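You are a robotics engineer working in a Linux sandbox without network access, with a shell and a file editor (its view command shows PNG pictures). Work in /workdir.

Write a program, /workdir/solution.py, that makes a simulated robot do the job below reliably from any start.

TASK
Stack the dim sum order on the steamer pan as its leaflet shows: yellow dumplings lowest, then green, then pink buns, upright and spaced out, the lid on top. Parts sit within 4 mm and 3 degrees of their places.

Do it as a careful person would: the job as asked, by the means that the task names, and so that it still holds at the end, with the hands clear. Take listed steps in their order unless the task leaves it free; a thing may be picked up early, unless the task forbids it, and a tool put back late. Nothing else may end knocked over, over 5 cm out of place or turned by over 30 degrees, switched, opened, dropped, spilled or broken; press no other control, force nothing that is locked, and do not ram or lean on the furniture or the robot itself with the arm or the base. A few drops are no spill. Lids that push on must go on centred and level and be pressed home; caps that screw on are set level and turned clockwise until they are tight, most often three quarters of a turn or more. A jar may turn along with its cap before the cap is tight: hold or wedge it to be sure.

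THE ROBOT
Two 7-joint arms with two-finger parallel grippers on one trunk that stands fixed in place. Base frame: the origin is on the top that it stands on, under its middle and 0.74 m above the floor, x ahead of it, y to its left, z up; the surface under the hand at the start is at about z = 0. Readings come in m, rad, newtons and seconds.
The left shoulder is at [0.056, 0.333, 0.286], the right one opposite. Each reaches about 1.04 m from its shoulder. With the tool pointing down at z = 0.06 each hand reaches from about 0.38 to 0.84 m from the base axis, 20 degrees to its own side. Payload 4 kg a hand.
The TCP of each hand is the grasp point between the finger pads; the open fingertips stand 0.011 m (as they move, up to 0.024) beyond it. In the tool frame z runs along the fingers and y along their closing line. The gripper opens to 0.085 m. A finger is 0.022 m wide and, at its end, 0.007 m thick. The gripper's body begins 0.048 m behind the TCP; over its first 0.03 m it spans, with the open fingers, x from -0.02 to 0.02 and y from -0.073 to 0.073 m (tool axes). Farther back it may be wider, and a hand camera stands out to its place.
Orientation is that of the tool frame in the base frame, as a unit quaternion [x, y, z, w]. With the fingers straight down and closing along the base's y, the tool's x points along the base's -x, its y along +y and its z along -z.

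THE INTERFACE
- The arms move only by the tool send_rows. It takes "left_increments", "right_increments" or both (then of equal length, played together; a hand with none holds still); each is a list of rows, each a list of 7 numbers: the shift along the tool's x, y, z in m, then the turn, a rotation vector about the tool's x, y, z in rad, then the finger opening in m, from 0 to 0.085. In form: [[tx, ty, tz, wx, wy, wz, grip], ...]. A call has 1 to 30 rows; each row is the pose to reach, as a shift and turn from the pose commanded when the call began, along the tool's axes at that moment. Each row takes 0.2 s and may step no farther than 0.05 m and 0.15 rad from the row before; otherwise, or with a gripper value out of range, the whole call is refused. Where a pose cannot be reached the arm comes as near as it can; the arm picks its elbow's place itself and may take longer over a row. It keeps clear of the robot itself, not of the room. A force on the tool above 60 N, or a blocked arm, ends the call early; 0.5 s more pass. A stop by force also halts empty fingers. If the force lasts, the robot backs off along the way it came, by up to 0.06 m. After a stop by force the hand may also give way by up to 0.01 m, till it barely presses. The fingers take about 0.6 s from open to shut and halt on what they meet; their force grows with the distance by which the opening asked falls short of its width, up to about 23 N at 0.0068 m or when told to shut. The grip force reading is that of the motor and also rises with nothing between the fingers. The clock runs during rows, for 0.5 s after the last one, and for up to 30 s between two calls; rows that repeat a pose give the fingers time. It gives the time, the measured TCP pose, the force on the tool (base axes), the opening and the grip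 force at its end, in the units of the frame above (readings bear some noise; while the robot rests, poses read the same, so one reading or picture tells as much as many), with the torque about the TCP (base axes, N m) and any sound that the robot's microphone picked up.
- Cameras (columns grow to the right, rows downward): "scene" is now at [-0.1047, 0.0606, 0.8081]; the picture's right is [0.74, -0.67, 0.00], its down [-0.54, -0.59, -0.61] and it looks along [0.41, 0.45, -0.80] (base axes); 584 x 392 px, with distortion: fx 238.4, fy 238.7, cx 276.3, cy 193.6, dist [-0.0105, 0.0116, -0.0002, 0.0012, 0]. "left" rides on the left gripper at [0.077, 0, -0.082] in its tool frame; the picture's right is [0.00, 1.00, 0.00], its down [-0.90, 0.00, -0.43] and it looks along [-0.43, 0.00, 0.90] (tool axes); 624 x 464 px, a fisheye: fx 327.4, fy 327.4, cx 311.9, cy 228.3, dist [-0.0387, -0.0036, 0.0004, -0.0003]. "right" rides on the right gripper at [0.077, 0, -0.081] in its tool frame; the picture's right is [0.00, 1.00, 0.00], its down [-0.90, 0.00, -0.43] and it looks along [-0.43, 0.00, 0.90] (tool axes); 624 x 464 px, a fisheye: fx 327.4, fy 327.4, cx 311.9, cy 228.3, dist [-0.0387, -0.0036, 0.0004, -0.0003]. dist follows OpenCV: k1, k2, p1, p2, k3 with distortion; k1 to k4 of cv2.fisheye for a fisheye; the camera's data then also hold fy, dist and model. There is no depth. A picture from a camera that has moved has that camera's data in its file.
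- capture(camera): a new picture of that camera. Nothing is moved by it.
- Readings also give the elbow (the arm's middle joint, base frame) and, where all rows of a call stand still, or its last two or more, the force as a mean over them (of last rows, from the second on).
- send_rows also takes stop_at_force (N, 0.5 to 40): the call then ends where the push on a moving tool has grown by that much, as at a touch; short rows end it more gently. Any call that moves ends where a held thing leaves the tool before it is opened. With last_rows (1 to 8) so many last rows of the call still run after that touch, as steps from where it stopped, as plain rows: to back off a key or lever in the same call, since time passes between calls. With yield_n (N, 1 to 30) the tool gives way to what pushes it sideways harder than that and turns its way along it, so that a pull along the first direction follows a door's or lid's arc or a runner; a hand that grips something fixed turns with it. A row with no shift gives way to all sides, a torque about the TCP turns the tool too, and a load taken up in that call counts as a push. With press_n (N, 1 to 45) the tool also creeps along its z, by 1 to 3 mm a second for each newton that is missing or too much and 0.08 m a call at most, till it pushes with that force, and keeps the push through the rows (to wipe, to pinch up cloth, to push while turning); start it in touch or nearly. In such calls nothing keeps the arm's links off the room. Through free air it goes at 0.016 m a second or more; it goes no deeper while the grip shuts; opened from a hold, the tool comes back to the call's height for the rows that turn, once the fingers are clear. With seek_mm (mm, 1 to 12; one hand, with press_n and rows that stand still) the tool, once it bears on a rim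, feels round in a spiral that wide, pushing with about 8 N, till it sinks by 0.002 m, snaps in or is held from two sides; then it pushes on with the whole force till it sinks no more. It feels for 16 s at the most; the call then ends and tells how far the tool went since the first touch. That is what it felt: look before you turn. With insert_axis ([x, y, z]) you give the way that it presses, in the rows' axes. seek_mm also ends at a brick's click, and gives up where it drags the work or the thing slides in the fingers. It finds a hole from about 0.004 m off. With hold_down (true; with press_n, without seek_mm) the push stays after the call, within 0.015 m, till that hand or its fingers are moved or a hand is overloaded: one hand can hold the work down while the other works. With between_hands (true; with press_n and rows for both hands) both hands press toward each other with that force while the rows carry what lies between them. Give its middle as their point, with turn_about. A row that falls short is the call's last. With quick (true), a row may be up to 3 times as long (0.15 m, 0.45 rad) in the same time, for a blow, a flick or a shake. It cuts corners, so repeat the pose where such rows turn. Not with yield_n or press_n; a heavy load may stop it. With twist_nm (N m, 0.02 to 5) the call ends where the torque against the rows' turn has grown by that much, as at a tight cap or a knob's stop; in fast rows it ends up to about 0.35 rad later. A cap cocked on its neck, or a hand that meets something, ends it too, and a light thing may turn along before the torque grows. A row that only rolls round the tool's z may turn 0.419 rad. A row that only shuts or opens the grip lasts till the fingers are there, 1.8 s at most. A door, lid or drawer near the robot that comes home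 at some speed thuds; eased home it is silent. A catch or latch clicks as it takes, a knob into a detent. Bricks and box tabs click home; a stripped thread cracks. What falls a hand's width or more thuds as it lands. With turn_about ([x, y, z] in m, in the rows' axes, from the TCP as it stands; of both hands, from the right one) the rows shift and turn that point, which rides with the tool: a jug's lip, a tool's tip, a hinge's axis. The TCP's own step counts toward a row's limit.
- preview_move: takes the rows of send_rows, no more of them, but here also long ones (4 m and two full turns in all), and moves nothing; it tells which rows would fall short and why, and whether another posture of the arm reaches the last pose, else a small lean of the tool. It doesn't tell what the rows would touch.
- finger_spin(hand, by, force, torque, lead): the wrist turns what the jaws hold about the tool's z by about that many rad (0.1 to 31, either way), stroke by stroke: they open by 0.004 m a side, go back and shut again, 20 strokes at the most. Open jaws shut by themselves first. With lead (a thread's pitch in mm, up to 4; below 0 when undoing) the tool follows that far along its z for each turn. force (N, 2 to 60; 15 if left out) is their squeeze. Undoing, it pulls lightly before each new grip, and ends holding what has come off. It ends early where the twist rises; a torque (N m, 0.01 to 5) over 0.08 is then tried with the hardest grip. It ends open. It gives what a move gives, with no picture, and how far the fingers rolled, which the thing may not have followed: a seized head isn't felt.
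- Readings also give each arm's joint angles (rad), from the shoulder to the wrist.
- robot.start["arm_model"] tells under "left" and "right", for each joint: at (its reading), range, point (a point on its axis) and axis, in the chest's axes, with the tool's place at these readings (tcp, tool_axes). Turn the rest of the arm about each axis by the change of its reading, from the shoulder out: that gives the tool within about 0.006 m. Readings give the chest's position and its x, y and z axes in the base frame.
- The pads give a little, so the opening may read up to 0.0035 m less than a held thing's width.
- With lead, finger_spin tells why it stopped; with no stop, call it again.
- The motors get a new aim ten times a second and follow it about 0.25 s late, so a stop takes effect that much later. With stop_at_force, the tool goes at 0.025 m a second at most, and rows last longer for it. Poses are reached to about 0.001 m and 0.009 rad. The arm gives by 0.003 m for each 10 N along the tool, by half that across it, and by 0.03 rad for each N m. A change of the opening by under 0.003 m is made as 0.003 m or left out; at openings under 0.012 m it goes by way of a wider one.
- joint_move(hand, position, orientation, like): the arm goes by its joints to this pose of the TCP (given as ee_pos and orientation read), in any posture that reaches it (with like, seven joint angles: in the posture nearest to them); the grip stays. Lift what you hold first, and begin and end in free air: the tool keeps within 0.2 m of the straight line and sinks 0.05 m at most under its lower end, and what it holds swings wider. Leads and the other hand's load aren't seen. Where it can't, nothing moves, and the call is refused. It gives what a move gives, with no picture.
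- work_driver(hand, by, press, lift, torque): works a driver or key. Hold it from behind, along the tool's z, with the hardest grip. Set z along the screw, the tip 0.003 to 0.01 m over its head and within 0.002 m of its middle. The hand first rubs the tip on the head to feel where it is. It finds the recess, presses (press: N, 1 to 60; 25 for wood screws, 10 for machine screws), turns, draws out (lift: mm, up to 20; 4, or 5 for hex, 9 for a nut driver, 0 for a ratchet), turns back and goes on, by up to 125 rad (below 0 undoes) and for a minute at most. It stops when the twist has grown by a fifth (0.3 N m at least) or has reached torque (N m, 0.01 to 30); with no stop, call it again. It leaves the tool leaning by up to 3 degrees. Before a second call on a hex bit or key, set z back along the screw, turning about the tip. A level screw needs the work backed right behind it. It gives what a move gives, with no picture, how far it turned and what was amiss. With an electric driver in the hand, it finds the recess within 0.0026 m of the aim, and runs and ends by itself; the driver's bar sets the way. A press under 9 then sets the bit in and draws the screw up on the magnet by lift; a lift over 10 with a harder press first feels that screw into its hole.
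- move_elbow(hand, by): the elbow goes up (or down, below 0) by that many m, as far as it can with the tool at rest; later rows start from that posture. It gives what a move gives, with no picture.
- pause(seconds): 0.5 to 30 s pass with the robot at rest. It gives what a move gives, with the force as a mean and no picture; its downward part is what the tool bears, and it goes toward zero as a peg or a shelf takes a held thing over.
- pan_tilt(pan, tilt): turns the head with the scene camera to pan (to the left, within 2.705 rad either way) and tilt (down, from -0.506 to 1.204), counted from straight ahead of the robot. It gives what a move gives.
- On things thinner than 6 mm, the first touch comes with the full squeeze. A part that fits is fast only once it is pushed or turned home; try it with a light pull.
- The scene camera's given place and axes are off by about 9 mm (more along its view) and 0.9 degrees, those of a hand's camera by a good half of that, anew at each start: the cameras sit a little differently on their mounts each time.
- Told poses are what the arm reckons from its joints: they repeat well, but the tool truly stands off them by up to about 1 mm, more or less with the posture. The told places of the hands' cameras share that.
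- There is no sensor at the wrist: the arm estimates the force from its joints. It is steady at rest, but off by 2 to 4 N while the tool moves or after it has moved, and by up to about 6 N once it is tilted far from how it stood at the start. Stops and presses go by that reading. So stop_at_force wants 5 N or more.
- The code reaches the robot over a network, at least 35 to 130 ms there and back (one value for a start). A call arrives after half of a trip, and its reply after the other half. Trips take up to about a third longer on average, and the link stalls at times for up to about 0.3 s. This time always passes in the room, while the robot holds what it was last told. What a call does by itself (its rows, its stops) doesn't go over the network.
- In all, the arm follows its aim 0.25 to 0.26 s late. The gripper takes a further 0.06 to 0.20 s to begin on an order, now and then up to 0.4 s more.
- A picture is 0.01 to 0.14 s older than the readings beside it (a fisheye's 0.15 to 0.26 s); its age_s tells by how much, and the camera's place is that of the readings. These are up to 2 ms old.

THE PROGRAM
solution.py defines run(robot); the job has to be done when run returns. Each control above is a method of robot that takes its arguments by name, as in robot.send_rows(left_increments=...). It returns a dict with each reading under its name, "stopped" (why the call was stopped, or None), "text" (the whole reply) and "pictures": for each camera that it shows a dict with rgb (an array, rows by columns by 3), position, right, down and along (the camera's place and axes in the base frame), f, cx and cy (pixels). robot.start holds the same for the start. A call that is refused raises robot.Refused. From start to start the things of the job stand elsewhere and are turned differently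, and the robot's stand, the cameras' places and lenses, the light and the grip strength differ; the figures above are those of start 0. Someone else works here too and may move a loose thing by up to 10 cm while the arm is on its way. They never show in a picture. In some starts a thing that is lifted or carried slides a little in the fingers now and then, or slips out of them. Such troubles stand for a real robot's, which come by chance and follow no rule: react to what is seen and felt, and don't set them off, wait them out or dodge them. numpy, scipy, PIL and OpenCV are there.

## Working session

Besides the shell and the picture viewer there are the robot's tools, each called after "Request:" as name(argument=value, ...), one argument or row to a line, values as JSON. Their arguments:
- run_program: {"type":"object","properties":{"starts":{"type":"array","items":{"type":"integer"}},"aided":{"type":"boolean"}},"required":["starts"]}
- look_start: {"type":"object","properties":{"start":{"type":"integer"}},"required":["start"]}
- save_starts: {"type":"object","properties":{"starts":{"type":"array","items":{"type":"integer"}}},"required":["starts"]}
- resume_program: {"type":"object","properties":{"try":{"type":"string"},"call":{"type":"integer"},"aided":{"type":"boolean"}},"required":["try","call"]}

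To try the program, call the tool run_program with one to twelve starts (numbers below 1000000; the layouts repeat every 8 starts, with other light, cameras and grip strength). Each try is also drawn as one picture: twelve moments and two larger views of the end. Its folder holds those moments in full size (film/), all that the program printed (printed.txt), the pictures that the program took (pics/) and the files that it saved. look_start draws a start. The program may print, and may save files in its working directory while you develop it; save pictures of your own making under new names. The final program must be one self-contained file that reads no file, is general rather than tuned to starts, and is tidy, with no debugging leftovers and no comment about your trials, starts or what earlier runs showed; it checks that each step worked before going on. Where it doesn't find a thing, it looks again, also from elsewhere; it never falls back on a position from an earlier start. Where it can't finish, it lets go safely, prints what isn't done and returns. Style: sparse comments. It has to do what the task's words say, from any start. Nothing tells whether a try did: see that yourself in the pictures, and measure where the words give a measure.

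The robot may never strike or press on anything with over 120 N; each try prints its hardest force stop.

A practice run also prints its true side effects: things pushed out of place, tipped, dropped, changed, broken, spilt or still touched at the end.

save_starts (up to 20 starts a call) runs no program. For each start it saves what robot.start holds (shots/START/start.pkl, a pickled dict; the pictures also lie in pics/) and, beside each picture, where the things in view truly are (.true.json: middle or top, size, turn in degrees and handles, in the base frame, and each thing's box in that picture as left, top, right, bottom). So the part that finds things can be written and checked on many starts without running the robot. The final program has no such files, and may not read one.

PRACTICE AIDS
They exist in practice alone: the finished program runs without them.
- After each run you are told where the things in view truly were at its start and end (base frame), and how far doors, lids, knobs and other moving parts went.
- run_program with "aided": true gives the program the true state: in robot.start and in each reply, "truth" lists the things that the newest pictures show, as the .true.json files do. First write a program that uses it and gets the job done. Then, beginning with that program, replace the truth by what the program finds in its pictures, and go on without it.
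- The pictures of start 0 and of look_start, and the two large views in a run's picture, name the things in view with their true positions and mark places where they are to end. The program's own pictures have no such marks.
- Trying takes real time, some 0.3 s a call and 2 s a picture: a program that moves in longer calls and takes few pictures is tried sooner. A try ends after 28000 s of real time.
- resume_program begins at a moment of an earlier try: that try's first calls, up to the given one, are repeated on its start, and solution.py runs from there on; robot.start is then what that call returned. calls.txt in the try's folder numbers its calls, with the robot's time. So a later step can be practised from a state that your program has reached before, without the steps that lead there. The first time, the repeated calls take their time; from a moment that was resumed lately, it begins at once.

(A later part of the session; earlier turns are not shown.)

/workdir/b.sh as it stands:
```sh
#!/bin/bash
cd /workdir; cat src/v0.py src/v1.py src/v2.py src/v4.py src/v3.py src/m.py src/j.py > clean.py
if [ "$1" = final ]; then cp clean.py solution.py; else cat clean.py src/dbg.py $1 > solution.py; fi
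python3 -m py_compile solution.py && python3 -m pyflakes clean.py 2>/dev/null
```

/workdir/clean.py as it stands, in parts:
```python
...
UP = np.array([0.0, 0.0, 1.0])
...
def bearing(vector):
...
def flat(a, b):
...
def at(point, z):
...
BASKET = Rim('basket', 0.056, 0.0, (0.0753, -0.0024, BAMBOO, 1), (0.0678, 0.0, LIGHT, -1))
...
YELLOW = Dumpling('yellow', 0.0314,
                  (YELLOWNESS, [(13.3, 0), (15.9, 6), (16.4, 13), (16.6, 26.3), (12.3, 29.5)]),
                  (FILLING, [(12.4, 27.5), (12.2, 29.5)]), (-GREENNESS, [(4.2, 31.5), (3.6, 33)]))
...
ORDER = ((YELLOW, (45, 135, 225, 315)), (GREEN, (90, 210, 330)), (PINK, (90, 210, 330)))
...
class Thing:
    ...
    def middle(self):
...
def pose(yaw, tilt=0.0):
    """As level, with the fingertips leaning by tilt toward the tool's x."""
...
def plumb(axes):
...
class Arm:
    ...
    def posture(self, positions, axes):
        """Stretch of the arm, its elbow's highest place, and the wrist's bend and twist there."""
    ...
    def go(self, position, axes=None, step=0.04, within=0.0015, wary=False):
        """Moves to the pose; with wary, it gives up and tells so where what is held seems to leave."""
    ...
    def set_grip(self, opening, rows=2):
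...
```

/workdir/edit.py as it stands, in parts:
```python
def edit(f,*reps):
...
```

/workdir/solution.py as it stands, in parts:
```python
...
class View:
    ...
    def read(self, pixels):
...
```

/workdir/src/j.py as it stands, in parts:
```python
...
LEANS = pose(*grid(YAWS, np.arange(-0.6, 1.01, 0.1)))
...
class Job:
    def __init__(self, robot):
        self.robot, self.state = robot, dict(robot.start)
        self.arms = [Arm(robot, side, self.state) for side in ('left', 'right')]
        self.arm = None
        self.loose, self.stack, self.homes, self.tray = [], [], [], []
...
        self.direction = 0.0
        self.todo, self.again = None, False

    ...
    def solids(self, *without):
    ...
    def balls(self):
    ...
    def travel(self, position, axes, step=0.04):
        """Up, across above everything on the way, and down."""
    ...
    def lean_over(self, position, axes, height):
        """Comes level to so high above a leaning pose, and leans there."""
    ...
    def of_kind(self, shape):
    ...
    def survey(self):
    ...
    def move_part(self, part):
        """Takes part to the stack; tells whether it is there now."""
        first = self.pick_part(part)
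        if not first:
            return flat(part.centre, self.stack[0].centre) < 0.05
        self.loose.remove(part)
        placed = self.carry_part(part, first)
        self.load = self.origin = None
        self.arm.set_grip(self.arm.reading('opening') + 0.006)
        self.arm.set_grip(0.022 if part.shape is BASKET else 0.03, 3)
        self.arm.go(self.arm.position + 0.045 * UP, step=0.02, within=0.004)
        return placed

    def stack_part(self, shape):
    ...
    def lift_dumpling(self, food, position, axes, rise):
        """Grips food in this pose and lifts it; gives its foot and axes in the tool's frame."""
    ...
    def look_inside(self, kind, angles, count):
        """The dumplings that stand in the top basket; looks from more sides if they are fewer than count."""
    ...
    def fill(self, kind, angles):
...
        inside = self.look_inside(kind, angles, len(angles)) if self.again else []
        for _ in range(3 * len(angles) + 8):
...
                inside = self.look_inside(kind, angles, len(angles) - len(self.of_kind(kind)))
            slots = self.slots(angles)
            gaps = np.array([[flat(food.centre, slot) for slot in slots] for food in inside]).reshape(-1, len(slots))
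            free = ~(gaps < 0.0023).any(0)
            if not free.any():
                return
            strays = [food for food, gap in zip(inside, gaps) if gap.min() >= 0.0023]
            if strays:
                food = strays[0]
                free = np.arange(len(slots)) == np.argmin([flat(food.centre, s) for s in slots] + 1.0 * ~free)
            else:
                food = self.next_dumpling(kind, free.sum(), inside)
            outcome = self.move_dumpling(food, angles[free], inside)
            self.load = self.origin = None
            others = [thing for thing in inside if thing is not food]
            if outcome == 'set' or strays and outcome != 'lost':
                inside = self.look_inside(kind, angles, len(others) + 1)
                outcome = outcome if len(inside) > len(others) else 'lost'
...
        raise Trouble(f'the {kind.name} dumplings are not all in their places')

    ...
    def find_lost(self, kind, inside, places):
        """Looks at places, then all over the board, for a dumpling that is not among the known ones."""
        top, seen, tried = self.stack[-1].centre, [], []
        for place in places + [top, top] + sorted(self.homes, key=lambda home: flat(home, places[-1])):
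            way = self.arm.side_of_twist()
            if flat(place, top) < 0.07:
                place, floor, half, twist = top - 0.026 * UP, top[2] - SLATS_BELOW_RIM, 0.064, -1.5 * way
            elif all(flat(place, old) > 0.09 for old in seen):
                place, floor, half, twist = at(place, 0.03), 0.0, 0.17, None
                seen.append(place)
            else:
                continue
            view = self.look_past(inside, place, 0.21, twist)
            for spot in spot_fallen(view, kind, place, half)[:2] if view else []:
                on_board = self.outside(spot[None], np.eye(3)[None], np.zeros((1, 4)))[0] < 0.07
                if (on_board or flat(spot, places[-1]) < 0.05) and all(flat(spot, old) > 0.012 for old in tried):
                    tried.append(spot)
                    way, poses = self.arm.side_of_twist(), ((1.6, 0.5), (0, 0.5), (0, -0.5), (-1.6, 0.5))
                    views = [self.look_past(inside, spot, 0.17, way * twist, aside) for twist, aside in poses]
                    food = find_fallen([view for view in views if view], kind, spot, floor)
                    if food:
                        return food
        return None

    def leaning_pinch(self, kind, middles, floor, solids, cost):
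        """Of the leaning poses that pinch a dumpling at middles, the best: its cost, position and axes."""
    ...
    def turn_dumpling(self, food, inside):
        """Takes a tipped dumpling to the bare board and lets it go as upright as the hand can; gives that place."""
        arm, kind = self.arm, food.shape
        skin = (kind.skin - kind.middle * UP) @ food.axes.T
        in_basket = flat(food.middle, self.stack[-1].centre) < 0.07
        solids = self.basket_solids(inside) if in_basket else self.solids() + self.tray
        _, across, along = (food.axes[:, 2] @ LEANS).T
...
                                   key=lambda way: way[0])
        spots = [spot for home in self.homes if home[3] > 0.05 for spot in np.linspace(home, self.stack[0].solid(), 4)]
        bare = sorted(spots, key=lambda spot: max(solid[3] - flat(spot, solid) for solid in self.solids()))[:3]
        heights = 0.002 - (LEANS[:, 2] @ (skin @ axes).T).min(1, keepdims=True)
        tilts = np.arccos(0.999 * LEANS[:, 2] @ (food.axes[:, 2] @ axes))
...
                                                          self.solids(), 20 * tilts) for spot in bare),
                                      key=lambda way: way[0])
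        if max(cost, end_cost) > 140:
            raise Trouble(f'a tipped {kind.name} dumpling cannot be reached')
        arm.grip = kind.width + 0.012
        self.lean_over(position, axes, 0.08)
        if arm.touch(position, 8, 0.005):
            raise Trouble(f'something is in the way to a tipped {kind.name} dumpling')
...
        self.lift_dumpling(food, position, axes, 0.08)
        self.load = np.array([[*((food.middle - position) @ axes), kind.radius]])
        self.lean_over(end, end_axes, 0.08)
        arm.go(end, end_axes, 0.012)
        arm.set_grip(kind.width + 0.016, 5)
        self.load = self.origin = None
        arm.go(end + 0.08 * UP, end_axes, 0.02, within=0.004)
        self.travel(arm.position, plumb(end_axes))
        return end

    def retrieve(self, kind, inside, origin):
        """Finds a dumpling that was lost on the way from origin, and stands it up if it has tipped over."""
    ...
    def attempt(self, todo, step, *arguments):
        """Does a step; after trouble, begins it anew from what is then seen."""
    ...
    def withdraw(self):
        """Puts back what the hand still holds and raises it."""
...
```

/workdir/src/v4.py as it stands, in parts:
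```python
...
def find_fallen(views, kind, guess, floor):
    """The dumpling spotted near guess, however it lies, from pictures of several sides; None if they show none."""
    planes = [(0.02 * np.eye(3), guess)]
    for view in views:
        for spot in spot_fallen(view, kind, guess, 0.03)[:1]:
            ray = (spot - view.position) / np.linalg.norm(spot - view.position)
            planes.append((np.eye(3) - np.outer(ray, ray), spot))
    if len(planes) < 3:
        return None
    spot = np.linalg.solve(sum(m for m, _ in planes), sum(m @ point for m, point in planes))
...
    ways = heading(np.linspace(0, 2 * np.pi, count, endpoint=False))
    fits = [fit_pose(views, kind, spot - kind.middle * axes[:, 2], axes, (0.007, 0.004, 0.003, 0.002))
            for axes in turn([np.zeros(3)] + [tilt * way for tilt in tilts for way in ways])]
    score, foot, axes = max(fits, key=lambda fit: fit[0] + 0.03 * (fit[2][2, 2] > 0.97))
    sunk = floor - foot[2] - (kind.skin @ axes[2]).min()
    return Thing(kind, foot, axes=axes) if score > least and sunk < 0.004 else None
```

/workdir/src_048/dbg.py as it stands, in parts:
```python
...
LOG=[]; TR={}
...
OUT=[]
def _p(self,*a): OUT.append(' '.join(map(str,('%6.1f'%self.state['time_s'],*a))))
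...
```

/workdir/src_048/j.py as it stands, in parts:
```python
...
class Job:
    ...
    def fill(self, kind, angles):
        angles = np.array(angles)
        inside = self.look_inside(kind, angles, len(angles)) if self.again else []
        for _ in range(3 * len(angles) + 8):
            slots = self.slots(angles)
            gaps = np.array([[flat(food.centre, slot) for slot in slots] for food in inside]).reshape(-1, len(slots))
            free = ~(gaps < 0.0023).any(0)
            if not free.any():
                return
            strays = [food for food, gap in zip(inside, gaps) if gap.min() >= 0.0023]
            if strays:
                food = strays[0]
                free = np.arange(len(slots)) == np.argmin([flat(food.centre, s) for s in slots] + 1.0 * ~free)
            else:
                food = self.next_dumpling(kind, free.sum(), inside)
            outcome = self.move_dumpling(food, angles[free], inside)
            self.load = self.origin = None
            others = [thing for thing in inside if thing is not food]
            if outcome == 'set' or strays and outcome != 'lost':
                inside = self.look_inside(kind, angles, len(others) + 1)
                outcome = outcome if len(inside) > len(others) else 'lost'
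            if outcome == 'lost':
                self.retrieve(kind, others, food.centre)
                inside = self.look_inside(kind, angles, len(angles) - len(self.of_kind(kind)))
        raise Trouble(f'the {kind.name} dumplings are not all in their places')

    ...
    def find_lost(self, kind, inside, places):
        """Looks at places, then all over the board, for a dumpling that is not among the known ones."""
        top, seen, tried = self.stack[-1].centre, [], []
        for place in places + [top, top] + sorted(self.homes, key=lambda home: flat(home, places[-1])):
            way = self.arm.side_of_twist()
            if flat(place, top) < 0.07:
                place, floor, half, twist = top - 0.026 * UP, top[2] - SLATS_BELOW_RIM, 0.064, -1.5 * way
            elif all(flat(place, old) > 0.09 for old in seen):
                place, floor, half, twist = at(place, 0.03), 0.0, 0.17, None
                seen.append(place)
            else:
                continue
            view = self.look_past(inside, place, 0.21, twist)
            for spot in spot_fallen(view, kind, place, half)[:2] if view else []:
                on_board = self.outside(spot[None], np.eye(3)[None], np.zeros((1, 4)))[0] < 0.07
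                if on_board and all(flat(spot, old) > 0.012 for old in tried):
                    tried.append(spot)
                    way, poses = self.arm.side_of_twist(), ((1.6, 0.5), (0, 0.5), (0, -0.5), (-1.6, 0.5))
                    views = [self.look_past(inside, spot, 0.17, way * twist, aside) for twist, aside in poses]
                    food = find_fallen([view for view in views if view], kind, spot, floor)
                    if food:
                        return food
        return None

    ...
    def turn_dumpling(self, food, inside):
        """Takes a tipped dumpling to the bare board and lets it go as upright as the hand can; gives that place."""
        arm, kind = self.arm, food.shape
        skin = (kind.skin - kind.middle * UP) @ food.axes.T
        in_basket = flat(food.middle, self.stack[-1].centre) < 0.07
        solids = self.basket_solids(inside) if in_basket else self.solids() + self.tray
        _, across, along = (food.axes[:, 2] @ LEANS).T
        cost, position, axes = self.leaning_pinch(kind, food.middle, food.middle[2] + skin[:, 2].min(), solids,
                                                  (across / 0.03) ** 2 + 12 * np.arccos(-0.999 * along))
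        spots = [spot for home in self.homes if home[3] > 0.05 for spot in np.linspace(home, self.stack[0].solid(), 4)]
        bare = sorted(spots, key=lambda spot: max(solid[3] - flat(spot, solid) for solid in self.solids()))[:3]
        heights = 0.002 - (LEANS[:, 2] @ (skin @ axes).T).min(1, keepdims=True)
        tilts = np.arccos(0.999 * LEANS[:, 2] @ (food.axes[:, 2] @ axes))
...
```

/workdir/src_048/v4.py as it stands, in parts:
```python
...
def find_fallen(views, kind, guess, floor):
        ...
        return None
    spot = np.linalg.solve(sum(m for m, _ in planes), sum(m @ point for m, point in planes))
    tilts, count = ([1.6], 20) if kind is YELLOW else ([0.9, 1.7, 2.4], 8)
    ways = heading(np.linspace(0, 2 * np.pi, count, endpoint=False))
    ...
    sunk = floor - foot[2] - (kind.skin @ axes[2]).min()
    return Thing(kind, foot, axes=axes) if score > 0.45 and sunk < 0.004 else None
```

```bash
cd /workdir && cp -r src src_048 && python3 - <<'E'
from edit import edit
edit('src/j.py',
("self.load = self.origin = None\n        self.direction","self.load = self.origin = self.lost = None\n        self.direction"),
("""        angles = np.array(angles)
        inside = self.look_inside(kind, angles, len(angles)) if self.again else []
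        for _ in range(3 * len(angles) + 8):
""","""        angles, misses = np.array(angles), 0
        inside = self.look_inside(kind, angles, len(angles)) if self.again else []
        for _ in range(3 * len(angles) + 8):
            if self.lost:
                self.retrieve(kind, inside, self.lost.centre)
                self.lost, misses = None, 0
                inside = self.look_inside(kind, angles, len(angles) - len(self.of_kind(kind)))
"""),
("""            if outcome == 'lost':
                self.retrieve(kind, others, food.centre)
                inside = self.look_inside(kind, angles, len(angles) - len(self.of_kind(kind)))
""","""            misses = misses + 1 if outcome == 'moved' else 0
            if outcome == 'lost' or misses > 3:
                inside, self.lost = others, food
"""),
("""                if on_board and all(""","""                if (on_board or flat(spot, places[-1]) < 0.05) and all("""),
("""        cost, position, axes = self.leaning_pinch(kind, food.middle, food.middle[2] + skin[:, 2].min(), solids,
                                                  (across / 0.03) ** 2 + 12 * np.arccos(-0.999 * along))
""","""        floor, skew = food.middle[2] + skin[:, 2].min(), (across / 0.03) ** 2 + 12 * np.arccos(-0.999 * along)
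        # Beside a wall the hand comes down off centre, and the finger there rolls the dumpling clear.
        cost, position, axes = min((self.leaning_pinch(kind, food.middle + shift * LEANS[:, :, 1], floor, solids,
                                                       skew + 2000 * abs(shift)) for shift in np.arange(-3, 4) * 0.004),
                                   key=lambda way: way[0])
"""),
("""        self.lift_dumpling(food, position, axes, 0.08)
        self.load = np.array([[*((food.middle - position) @ axes), kind.radius]])
""","""        food.centre += axes[:, 1] * ((position - food.middle) @ axes[:, 1])
        self.lift_dumpling(food, position, axes, 0.08)
        self.load = np.array([[*((food.middle - position) @ axes), kind.radius]])
"""),
)
edit('src/v4.py',
("tilts, count = ([1.6], 20) if kind is YELLOW else ([0.9, 1.7, 2.4], 8)","tilts, count, least = ([1.6], 20, 0.45) if kind is YELLOW else ([0.9, 1.7, 2.4], 8, 0.6)"),
("score > 0.45","score > least"))
E
grep -n "def fill" -A36 src/j.py; awk 'length>120' src/j.py
cat > e30.py <<'E'

def run(robot):
    job=Job(robot); rng=np.random.default_rng(int(np.asarray(robot.start['pictures']['scene']['rgb']).sum()))
    S={'n':0}; sd=Job.set_down
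    def set_down(s,kind,grip,position,axes):
        S['n']+=1; arm=s.arm; top=s.stack[-1].centre
        if S['n'] not in (1,3): return sd(s,kind,grip,position,axes)
        goal=at(top+1.1*(position-top),top[2]+.03)
        b=bearing(goal-arm.shoulder); c=[pose(b+d,rng.uniform(1.1,1.4)) for d in rng.uniform(-2,2,60)]
        B=min(c,key=lambda B:s.cost(goal[None],B[None],s.balls(),s.solids())[0]+100*(abs(arm.posture(goal,B)[3]-arm.posture(goal,plumb(B))[3])>1)+rng.uniform(0,6))
        s.lean_over(goal,B,.06); arm.go(goal,B,.02,.01); arm.set_grip(kind.width+.016,6); arm.go(goal+.08*UP,B,within=.01); s.load=None; s.travel(arm.position,plumb(B))
        _p(s,'DROP',kind.name); return False
    Job.set_down=set_down
    try:
        job.survey(); job.stack_part(BASKET); job.attempt('x',job.fill,*ORDER[0]); print('filled')
    except Exception: print(traceback.format_exc()[-500:])
    job.withdraw()
    open('notes.txt','w').write('\n'.join(OUT)+'\n'); pickle.dump(LOG,open('log.pkl','wb'))
E
./b.sh e30.py; echo built
```

```text
631:    def fill(self, kind, angles):
632-        angles, misses = np.array(angles), 0
633-        inside = self.look_inside(kind, angles, len(angles)) if self.again else []
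634-        for _ in range(3 * len(angles) + 8):
635-            if self.lost:
636-                self.retrieve(kind, inside, self.lost.centre)
637-                self.lost, misses = None, 0
638-                inside = self.look_inside(kind, angles, len(angles) - len(self.of_kind(kind)))
639-            slots = self.slots(angles)
640-            gaps = np.array([[flat(food.centre, slot) for slot in slots] for food in inside]).reshape(-1, len(slots))
641-            free = ~(gaps < 0.0023).any(0)
642-            if not free.any():
643-                return
644-            strays = [food for food, gap in zip(inside, gaps) if gap.min() >= 0.0023]
645-            if strays:
646-                food = strays[0]
647-                free = np.arange(len(slots)) == np.argmin([flat(food.centre, s) for s in slots] + 1.0 * ~free)
648-            else:
649-                food = self.next_dumpling(kind, free.sum(), inside)
650-            outcome = self.move_dumpling(food, angles[free], inside)
651-            self.load = self.origin = None
652-            others = [thing for thing in inside if thing is not food]
653-            if outcome == 'set' or strays and outcome != 'lost':
654-                inside = self.look_inside(kind, angles, len(others) + 1)
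655-                outcome = outcome if len(inside) > len(others) else 'lost'
656-            misses = misses + 1 if outcome == 'moved' else 0
657-            if outcome == 'lost' or misses > 3:
658-                inside, self.lost = others, food
659-        raise Trouble(f'the {kind.name} dumplings are not all in their places')
660-
661-    # A dumpling that has slipped out
662-
663-    def look_past(self, inside, place, height, twist=None, aside=0.0):
664-        """A picture of place, in the top basket or on the board, with all that is known blanked out."""
665-        view, top = self.look(place, height, twist, aside), self.stack[-1].centre
666-        if view:
667-            view.hide(*inside, *[thing for thing in self.loose if isinstance(thing.shape, Dumpling)])
built
```

Request:
run_program(
  starts=[88,89,91],
  aided=true,
)

```text
start 88: the program ran to its end; ended at 427 s after 304 calls; force stops 0; side effects: none; picture: runs/049_start88/film.png
truly, at the start (base frame, m): dim sum basket middle [0.548, 0.223, 0.04], turned 82.0 degrees; pork dumpling middle [0.657, 0.729, 0.03], turned 82.0 degrees; pork dumpling middle [0.606, 0.811, 0.03], turned 132.0 degrees; pork dumpling middle [0.544, 0.82, 0.03], turned -178.0 degrees; pork dumpling middle [0.411, 0.764, 0.03], turned -128.0 degrees; dim sum basket middle [0.375, 0.238, 0.04], turned 82.0 degrees; chive dumpling middle [0.667, 0.803, 0.032], turned 82.0 degrees; chive dumpling middle [0.534, 0.747, 0.032], turned 132.0 degrees; chive dumpling middle [0.421, 0.837, 0.032], turned -178.0 degrees; dim sum basket middle [0.399, 0.411, 0.04], turned 82.0 degrees; peach bun middle [0.595, 0.738, 0.034], turned 82.0 degrees; peach bun middle [0.472, 0.755, 0.034], turned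 132.0 degrees; peach bun middle [0.483, 0.828, 0.034], turned -178.0 degrees; dim sum lid middle [0.424, 0.614, 0.042], turned 82.0 degrees; dim sum leaflet middle [0.221, 0.59, 0.133], turned 82.0 degrees; staff t-shirt middle [0.261, 0.004, 0.044], its own corners (two of the hem, then the upper outer ends) [[0.356, -0.001, 0.004], [0.248, -0.014, 0.002], [0.359, 0.121, 0.012], [0.322, -0.065, 0.001]], the middle of its top edge [0.156, 0.051, 0.005], 12% lying open
truly, at the end (base frame, m): dim sum basket middle [0.548, 0.223, 0.04], turned 82.0 degrees; pork dumpling middle [0.541, 0.526, 0.071], turned 88.0 degrees; pork dumpling middle [0.582, 0.472, 0.071], turned 46.0 degrees; pork dumpling middle [0.534, 0.479, 0.071], turned -179.0 degrees; pork dumpling middle [0.589, 0.52, 0.071], turned -119.0 degrees; dim sum basket middle [0.375, 0.238, 0.04], turned 82.0 degrees; chive dumpling middle [0.667, 0.803, 0.032], turned 82.0 degrees; chive dumpling middle [0.534, 0.747, 0.032], turned 132.0 degrees; chive dumpling middle [0.421, 0.837, 0.032], turned -178.0 degrees; dim sum basket middle [0.561, 0.499, 0.073], turned 82.0 degrees; peach bun middle [0.595, 0.738, 0.034], turned 82.0 degrees; peach bun middle [0.472, 0.755, 0.034], turned 132.0 degrees; peach bun middle [0.483, 0.828, 0.034], turned -178.0 degrees; dim sum lid middle [0.424, 0.614, 0.042], turned 82.0 degrees; steamer pan middle [0.56, 0.5, 0.032], turned 82.0 degrees; dim sum board middle [0.5, 0.508, 0.006], turned 82.0 degrees
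A yellow dumpling has tipped over; it is stood up.
filled

start 89: the program ran to its end; ended at 412 s after 299 calls; force stops 0; side effects: none; picture: runs/049_start89/film.png
truly, at the start (base frame, m): dim sum basket middle [0.23, -0.228, 0.04], turned 33.0 degrees; pork dumpling middle [0.681, 0.025, 0.03], turned 33.0 degrees; pork dumpling middle [0.708, 0.118, 0.03], turned 83.0 degrees; pork dumpling middle [0.674, 0.169, 0.03], turned 133.0 degrees; pork dumpling middle [0.544, 0.232, 0.03], turned -177.0 degrees; dim sum basket middle [0.125, -0.088, 0.04], turned 33.0 degrees; chive dumpling middle [0.742, 0.066, 0.032], turned 33.0 degrees; chive dumpling middle [0.612, 0.129, 0.032], turned 83.0 degrees; chive dumpling middle [0.606, 0.273, 0.032], turned 133.0 degrees; dim sum basket middle [0.271, 0.008, 0.04], turned 33.0 degrees; peach bun middle [0.646, 0.077, 0.034], turned 33.0 degrees; peach bun middle [0.578, 0.18, 0.034], turned 83.0 degrees; peach bun middle [0.64, 0.221, 0.034], turned 133.0 degrees; dim sum lid middle [0.441, 0.123, 0.042], turned 33.0 degrees; dim sum leaflet middle [0.338, 0.31, 0.133], turned 37.0 degrees; steamer pan middle [0.444, -0.054, 0.032], turned 33.0 degrees
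truly, at the end (base frame, m): dim sum basket middle [0.23, -0.228, 0.04], turned 33.0 degrees; pork dumpling middle [0.479, -0.061, 0.071], turned -95.0 degrees; pork dumpling middle [0.437, -0.086, 0.071], turned -33.0 degrees; pork dumpling middle [0.411, -0.048, 0.071], turned 23.0 degrees; pork dumpling middle [0.452, -0.021, 0.071], turned 101.0 degrees; dim sum basket middle [0.125, -0.088, 0.04], turned 33.0 degrees; chive dumpling middle [0.742, 0.066, 0.032], turned 33.0 degrees; chive dumpling middle [0.612, 0.129, 0.032], turned 83.0 degrees; chive dumpling middle [0.606, 0.273, 0.032], turned 133.0 degrees; dim sum basket middle [0.446, -0.054, 0.073], turned 33.0 degrees; peach bun middle [0.646, 0.077, 0.034], turned 33.0 degrees; peach bun middle [0.578, 0.18, 0.034], turned 83.0 degrees; peach bun middle [0.64, 0.221, 0.034], turned 133.0 degrees; dim sum lid middle [0.441, 0.123, 0.042], turned 33.0 degrees; steamer pan middle [0.444, -0.054, 0.032], turned 33.0 degrees; dim sum board middle [0.411, -0.004, 0.006], turned 33.0 degrees
A yellow dumpling has tipped over; it is stood up.
filled

start 91: the program ran to its end; ended at 527 s after 365 calls; force stops 0; side effects: none; picture: runs/049_start91/film.png
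truly, at the start (base frame, m): dim sum basket middle [0.574, 0.185, 0.04], turned 80.0 degrees; pork dumpling middle [0.702, 0.686, 0.03], turned 80.0 degrees; pork dumpling middle [0.655, 0.77, 0.03], turned 130.0 degrees; pork dumpling middle [0.594, 0.781, 0.03], turned 180.0 degrees; pork dumpling middle [0.458, 0.731, 0.03], turned -130.0 degrees; dim sum basket middle [0.401, 0.207, 0.04], turned 80.0 degrees; chive dumpling middle [0.716, 0.759, 0.032], turned 80.0 degrees; chive dumpling middle [0.58, 0.709, 0.032], turned 130.0 degrees; chive dumpling middle [0.472, 0.804, 0.032], turned 180.0 degrees; dim sum basket middle [0.432, 0.379, 0.04], turned 80.0 degrees; peach bun middle [0.641, 0.698, 0.034], turned 80.0 degrees; peach bun middle [0.519, 0.72, 0.034], turned 130.0 degrees; peach bun middle [0.533, 0.792, 0.034], turned 180.0 degrees; dim sum lid middle [0.466, 0.581, 0.042], turned 80.0 degrees; staff t-shirt middle [0.278, -0.023, 0.044], its own corners (two of the hem, then the upper outer ends) [[0.372, -0.031, 0.004], [0.264, -0.04, 0.002], [0.38, 0.09, 0.012], [0.336, -0.094, 0.001]], the middle of its top edge [0.175, 0.029, 0.005], 12% lying open; dim sum leaflet middle [0.248, 0.59, 0.133], turned 79.0 degrees
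truly, at the end (base frame, m): dim sum basket middle [0.574, 0.185, 0.04], turned 80.0 degrees; pork dumpling middle [0.577, 0.489, 0.071], turned 41.0 degrees; pork dumpling middle [0.616, 0.432, 0.071], turned -31.0 degrees; pork dumpling middle [0.57, 0.441, 0.071], turned -179.0 degrees; pork dumpling middle [0.625, 0.48, 0.071], turned -123.0 degrees; dim sum basket middle [0.401, 0.207, 0.04], turned 80.0 degrees; chive dumpling middle [0.716, 0.759, 0.032], turned 80.0 degrees; chive dumpling middle [0.58, 0.709, 0.032], turned 130.0 degrees; chive dumpling middle [0.472, 0.804, 0.032], turned 180.0 degrees; dim sum basket middle [0.597, 0.461, 0.073], turned 80.0 degrees; peach bun middle [0.641, 0.698, 0.034], turned 80.0 degrees; peach bun middle [0.519, 0.72, 0.034], turned 130.0 degrees; peach bun middle [0.533, 0.792, 0.034], turned 180.0 degrees; dim sum lid middle [0.466, 0.581, 0.042], turned 80.0 degrees; steamer pan middle [0.596, 0.461, 0.032], turned 80.0 degrees; dim sum board middle [0.537, 0.471, 0.006], turned 80.0 degrees
A yellow dumpling has tipped over; it is stood up.
A yellow dumpling has tipped over; it is stood up.
A yellow dumpling has tipped over; it is stood up.
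filled
```

```bash
cd /workdir && for r in runs/049_*; do echo == $r; grep -v -E "elbow|mount|STACKED|SOUND|holds False" $r/notes.txt | cut -c1-110 | head -50; done
```

```text
== runs/049_start88
  74.8 survey dir 82.0 pan [561.7, 498.6, 52.0] 14 pics 10
 128.7   GRIP felt 32.3 true 31.8 38.0 33.3 33.3 33.3 30.4
 140.8   lean yaw -85 1.3
 148.7 DROP yellow
 148.7 yellow lost from [608.0, 811.0, 16.0] tilt 0.00 
 178.0   FOUND yellow [574.0, 455.0, 73.0] tilt 4 ('true', 0, [-1.7, 0.9, -1.7]) pic 30
 200.3   GRIP felt 32.7 true 33.0 38.8 34.0 31.2
 212.1 yellow set from [574.0, 455.0, 57.0] tilt 0.25 stray
 228.0   GRIP felt 33.0 true 32.8 31.2
 240.8   lean yaw 127 1.2
 249.0 DROP yellow
 249.0 yellow lost from [658.0, 729.0, 16.0] tilt 0.00 
 268.1   FOUND yellow [551.0, 508.0, 73.0] tilt 94 ('true', 92, [-1.7, 0.6, -1.5]) pic 50
 275.2   lean yaw 128 0.8
 287.5   GRIP felt 31.9 true 32.9 38.0 32.9 30.8
 301.2   lean yaw -45 -0.6
 322.9   FOUND yellow [402.0, 410.0, 27.0] tilt 1 ('true', 0, [-0.8, 0.8, -1.3]) pic 57
 340.3   GRIP felt 32.8 true 32.2 31.2
 372.0   GRIP felt 32.0 true 31.7 38.0 33.3 33.3 33.3 30.4
 404.5   GRIP felt 33.0 true 32.9 38.8 34.0 31.2
 424.6 filled yellow [1.2, 0.4, 0.7, 0.2] ['[-0.5, 0.2, -0.0]', '[-0.8, 1.2, -0.0]', '[-0.9, 0.9, -0.0]', '[-0
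== runs/049_start89
  77.1 survey dir 33.2 pan [444.9, -54.9, 52.0] 14 pics 11
 125.9   GRIP felt 32.9 true 32.7 38.9 33.5 31.3
 137.8 STOP stopped in row 4 (left hand): the held thing left the tool; the comman rows 12 grip 31.4 31.0
 140.1   lean yaw -127 1.3
 148.3 DROP yellow
 148.3 yellow lost from [681.0, 25.0, 16.0] tilt 0.00 
 165.8   FOUND yellow [487.0, -68.0, 73.0] tilt 2 ('true', 0, [0.4, 0.9, -2.0]) pic 27
 186.3   GRIP felt 32.3 true 31.7 38.5 33.1 31.0
 200.7 yellow set from [487.0, -68.0, 57.0] tilt 0.31 stray
 218.8   GRIP felt 33.0 true 33.0 38.5 33.5 31.0
 230.9   lean yaw -145 1.2
 238.7 DROP yellow
 238.7 yellow lost from [708.0, 117.0, 16.0] tilt 0.00 
 255.0   FOUND yellow [426.0, -72.0, 74.0] tilt 93 ('true', 92, [-0.6, 0.6, -1.6]) pic 47
 260.7   lean yaw -150 0.7
 273.5   GRIP felt 32.6 true 32.5 38.9 33.5 31.3
 280.7   lean yaw -90 -0.6
 305.2   FOUND yellow [274.0, 0.0, 27.0] tilt 1 ('true', 0, [0.2, 0.9, -1.1]) pic 54
 325.0   GRIP felt 31.6 true 31.4 38.9 32.8 29.9
 359.9   GRIP felt 32.6 true 31.7 38.5 33.5 31.0
 391.6   GRIP felt 32.8 true 33.0 31.3
 410.2 filled yellow [0.8, 0.6, 1.8, 0.7] ['[-0.4, 0.2, -0.0]', '[-0.8, -0.2, -0.0]', '[-1.4, 2.4, -0.0]', '[0
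== runs/049_start91
  79.7 survey dir 79.8 pan [597.0, 460.0, 52.0] 14 pics 12
 129.6   GRIP felt 31.6 true 31.6 38.4 32.5 29.7
 146.1   lean yaw 110 1.2
 153.7 DROP yellow
 153.7 yellow lost from [655.0, 770.0, 16.0] tilt 0.01 
 171.9   FOUND yellow [626.0, 435.0, 73.0] tilt 94 ('true', 92, [-0.9, 0.3, -1.1]) pic 28
 176.8   lean yaw 98 -0.2
 191.2   GRIP felt 32.5 true 33.0 38.4 33.6 31.1
 202.6   lean yaw -60 -0.6
 223.7   FOUND yellow [426.0, 388.0, 28.0] tilt 94 ('true', 92, [-0.1, 0.5, -1.5]) pic 35
 231.2   lean yaw 120 -0.5
 242.7   GRIP felt 31.9 true 33.0 38.4 32.8 30.5
 249.9   lean yaw 105 1.0
 273.6   FOUND yellow [488.0, 406.0, 28.0] tilt 1 ('true', 0, [-0.5, 0.5, -1.6]) pic 42
 293.7   GRIP felt 32.8 true 33.0 38.9 33.6 31.1
 323.8   GRIP felt 32.8 true 32.8 38.4 33.6 30.8
 336.5   lean yaw 107 1.2
 344.3 DROP yellow
 344.3 yellow lost from [703.0, 685.0, 16.0] tilt 0.01 
 363.9   FOUND yellow [581.0, 491.0, 72.0] tilt 94 ('true', 92, [-0.5, 1.6, -0.1]) pic 62
 369.6   lean yaw 105 0.8
 384.1   GRIP felt 32.8 true 32.9 38.4 33.6 31.1
 397.7   lean yaw -60 -0.6
 420.3   FOUND yellow [436.0, 374.0, 27.0] tilt 0 ('true', 0, [-0.8, 0.9, -1.3]) pic 69
 440.3   GRIP felt 32.9 true 32.9 38.9 33.6 31.1
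 476.4   GRIP felt 31.8 true 31.5 38.1 32.8 30.5
 509.2   GRIP felt 33.0 true 33.0 31.1
 525.0 filled yellow [0.6, 0.8, 1.0, 0.8] ['[-0.8, 0.9, -0.0]', '[0.8, 0.6, -0.0]', '[-0.9, 0.3, -0.0]', '[-0.
```

```bash
cd /workdir && ./b.sh final; cp -r src src_050; cp solution.py solution_050.py; wc -l solution.py; awk 'length>120' solution.py; grep -n -i -E "truth|open\(|pickle|start [0-9]|trial|debug|print" solution.py; grep -n "^\s*#" solution.py; python3 - <<'E'
import ast,re
s=open('/workdir/solution.py').read(); t=ast.parse(s)
names=[n.name for n in ast.walk(t) if isinstance(n,(ast.FunctionDef,ast.ClassDef))]+[x.id for n in t.body if isinstance(n,ast.Assign) for tg in n.targets for x in ast.walk(tg) if isinstance(x,ast.Name)]
print('unused:',[n for n in set(names) if len(re.findall(r'\b'+n+r'\b',s))<2])
for f in ast.walk(t):
    if isinstance(f,ast.FunctionDef):
        st={x.id for x in ast.walk(f) if isinstance(x,ast.Name) and isinstance(x.ctx,ast.Store)}|{a.arg for a in f.args.args}
        ld={x.id for x in ast.walk(f) if isinstance(x,ast.Name) and isinstance(x.ctx,ast.Load)}
        if st-ld-{'_','self'}: print(f.name,st-ld-{'_','self'})
E
sed -n '/def turn_dumpling/,/def retrieve/p' solution.py
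```

```text
1629 solution.py
1043:        print('The leaflet lies on the parts; it is laid aside.')
1581:            print(f'A {kind.name} dumpling has tipped over; it is stood up.')
1594:                print(f'Trying again: {trouble}')
1623:        print('The order is stacked.')
1625:        print(f'Not done: {job.todo} ({trouble}).')
1629:        print('The hand could not be raised.')
137:# Weights of red, green and blue that fall across an edge, from the thing to what is behind it.
250:            # A rim may look a little large or small; it is put back on its level along the line of sight.
282:# Sizes in m. A part's place is the middle of its rim; a dumpling's is the middle of its foot.
540:# The leaflet's stand when it lies on its face: the corners of its panel, seen from the middle of its raised edge.
851:    # Moving among the things
930:    # Finding the things
1088:        # The slats lie along the board, whose x runs from the baskets to the food.
1142:    # Baskets and lid
1251:            # The two fits in the hand share their bias, so their difference is how the part slid.
1265:            # It is let go just short of its seat: a held part drags along what it touches.
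1301:    # Dumplings
1487:    # A dumpling that has slipped out
1543:        # Beside a wall the hand comes down off centre, and the finger there rolls the dumpling clear.
1585:    # The whole job
unused: ['on_plane']
    def turn_dumpling(self, food, inside):
        """Takes a tipped dumpling to the bare board and lets it go as upright as the hand can; gives that place."""
        arm, kind = self.arm, food.shape
        skin = (kind.skin - kind.middle * UP) @ food.axes.T
        in_basket = flat(food.middle, self.stack[-1].centre) < 0.07
        solids = self.basket_solids(inside) if in_basket else self.solids() + self.tray
        _, across, along = (food.axes[:, 2] @ LEANS).T
        floor, skew = food.middle[2] + skin[:, 2].min(), (across / 0.03) ** 2 + 12 * np.arccos(-0.999 * along)
        # Beside a wall the hand comes down off centre, and the finger there rolls the dumpling clear.
        cost, position, axes = min((self.leaning_pinch(kind, food.middle + shift * LEANS[:, :, 1], floor, solids,
                                                       skew + 2000 * abs(shift)) for shift in np.arange(-3, 4) * 0.004),
                                   key=lambda way: way[0])
        spots = [spot for home in self.homes if home[3] > 0.05 for spot in np.linspace(home, self.stack[0].solid(), 4)]
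        bare = sorted(spots, key=lambda spot: max(solid[3] - flat(spot, solid) for solid in self.solids()))[:3]
        heights = 0.002 - (LEANS[:, 2] @ (skin @ axes).T).min(1, keepdims=True)
        tilts = np.arccos(0.999 * LEANS[:, 2] @ (food.axes[:, 2] @ axes))
        end_cost, end, end_axes = min((self.leaning_pinch(kind, at(spot, BOARD_TOP) + heights * UP, BOARD_TOP,
                                                          self.solids(), 20 * tilts) for spot in bare),
                                      key=lambda way: way[0])
        if max(cost, end_cost) > 140:
            raise Trouble(f'a tipped {kind.name} dumpling cannot be reached')
        arm.grip = kind.width + 0.012
        self.lean_over(position, axes, 0.08)
        if arm.touch(position, 8, 0.005):
            raise Trouble(f'something is in the way to a tipped {kind.name} dumpling')
        food.centre += axes[:, 1] * ((position - food.middle) @ axes[:, 1])
        self.lift_dumpling(food, position, axes, 0.08)
        self.load = np.array([[*((food.middle - position) @ axes), kind.radius]])
        self.lean_over(end, end_axes, 0.08)
        arm.go(end, end_axes, 0.012)
        arm.set_grip(kind.width + 0.016, 5)
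        self.load = self.origin = None
        arm.go(end + 0.08 * UP, end_axes, 0.02, within=0.004)
        self.travel(arm.position, plumb(end_axes))
        return end

    def retrieve(self, kind, inside, origin):
```

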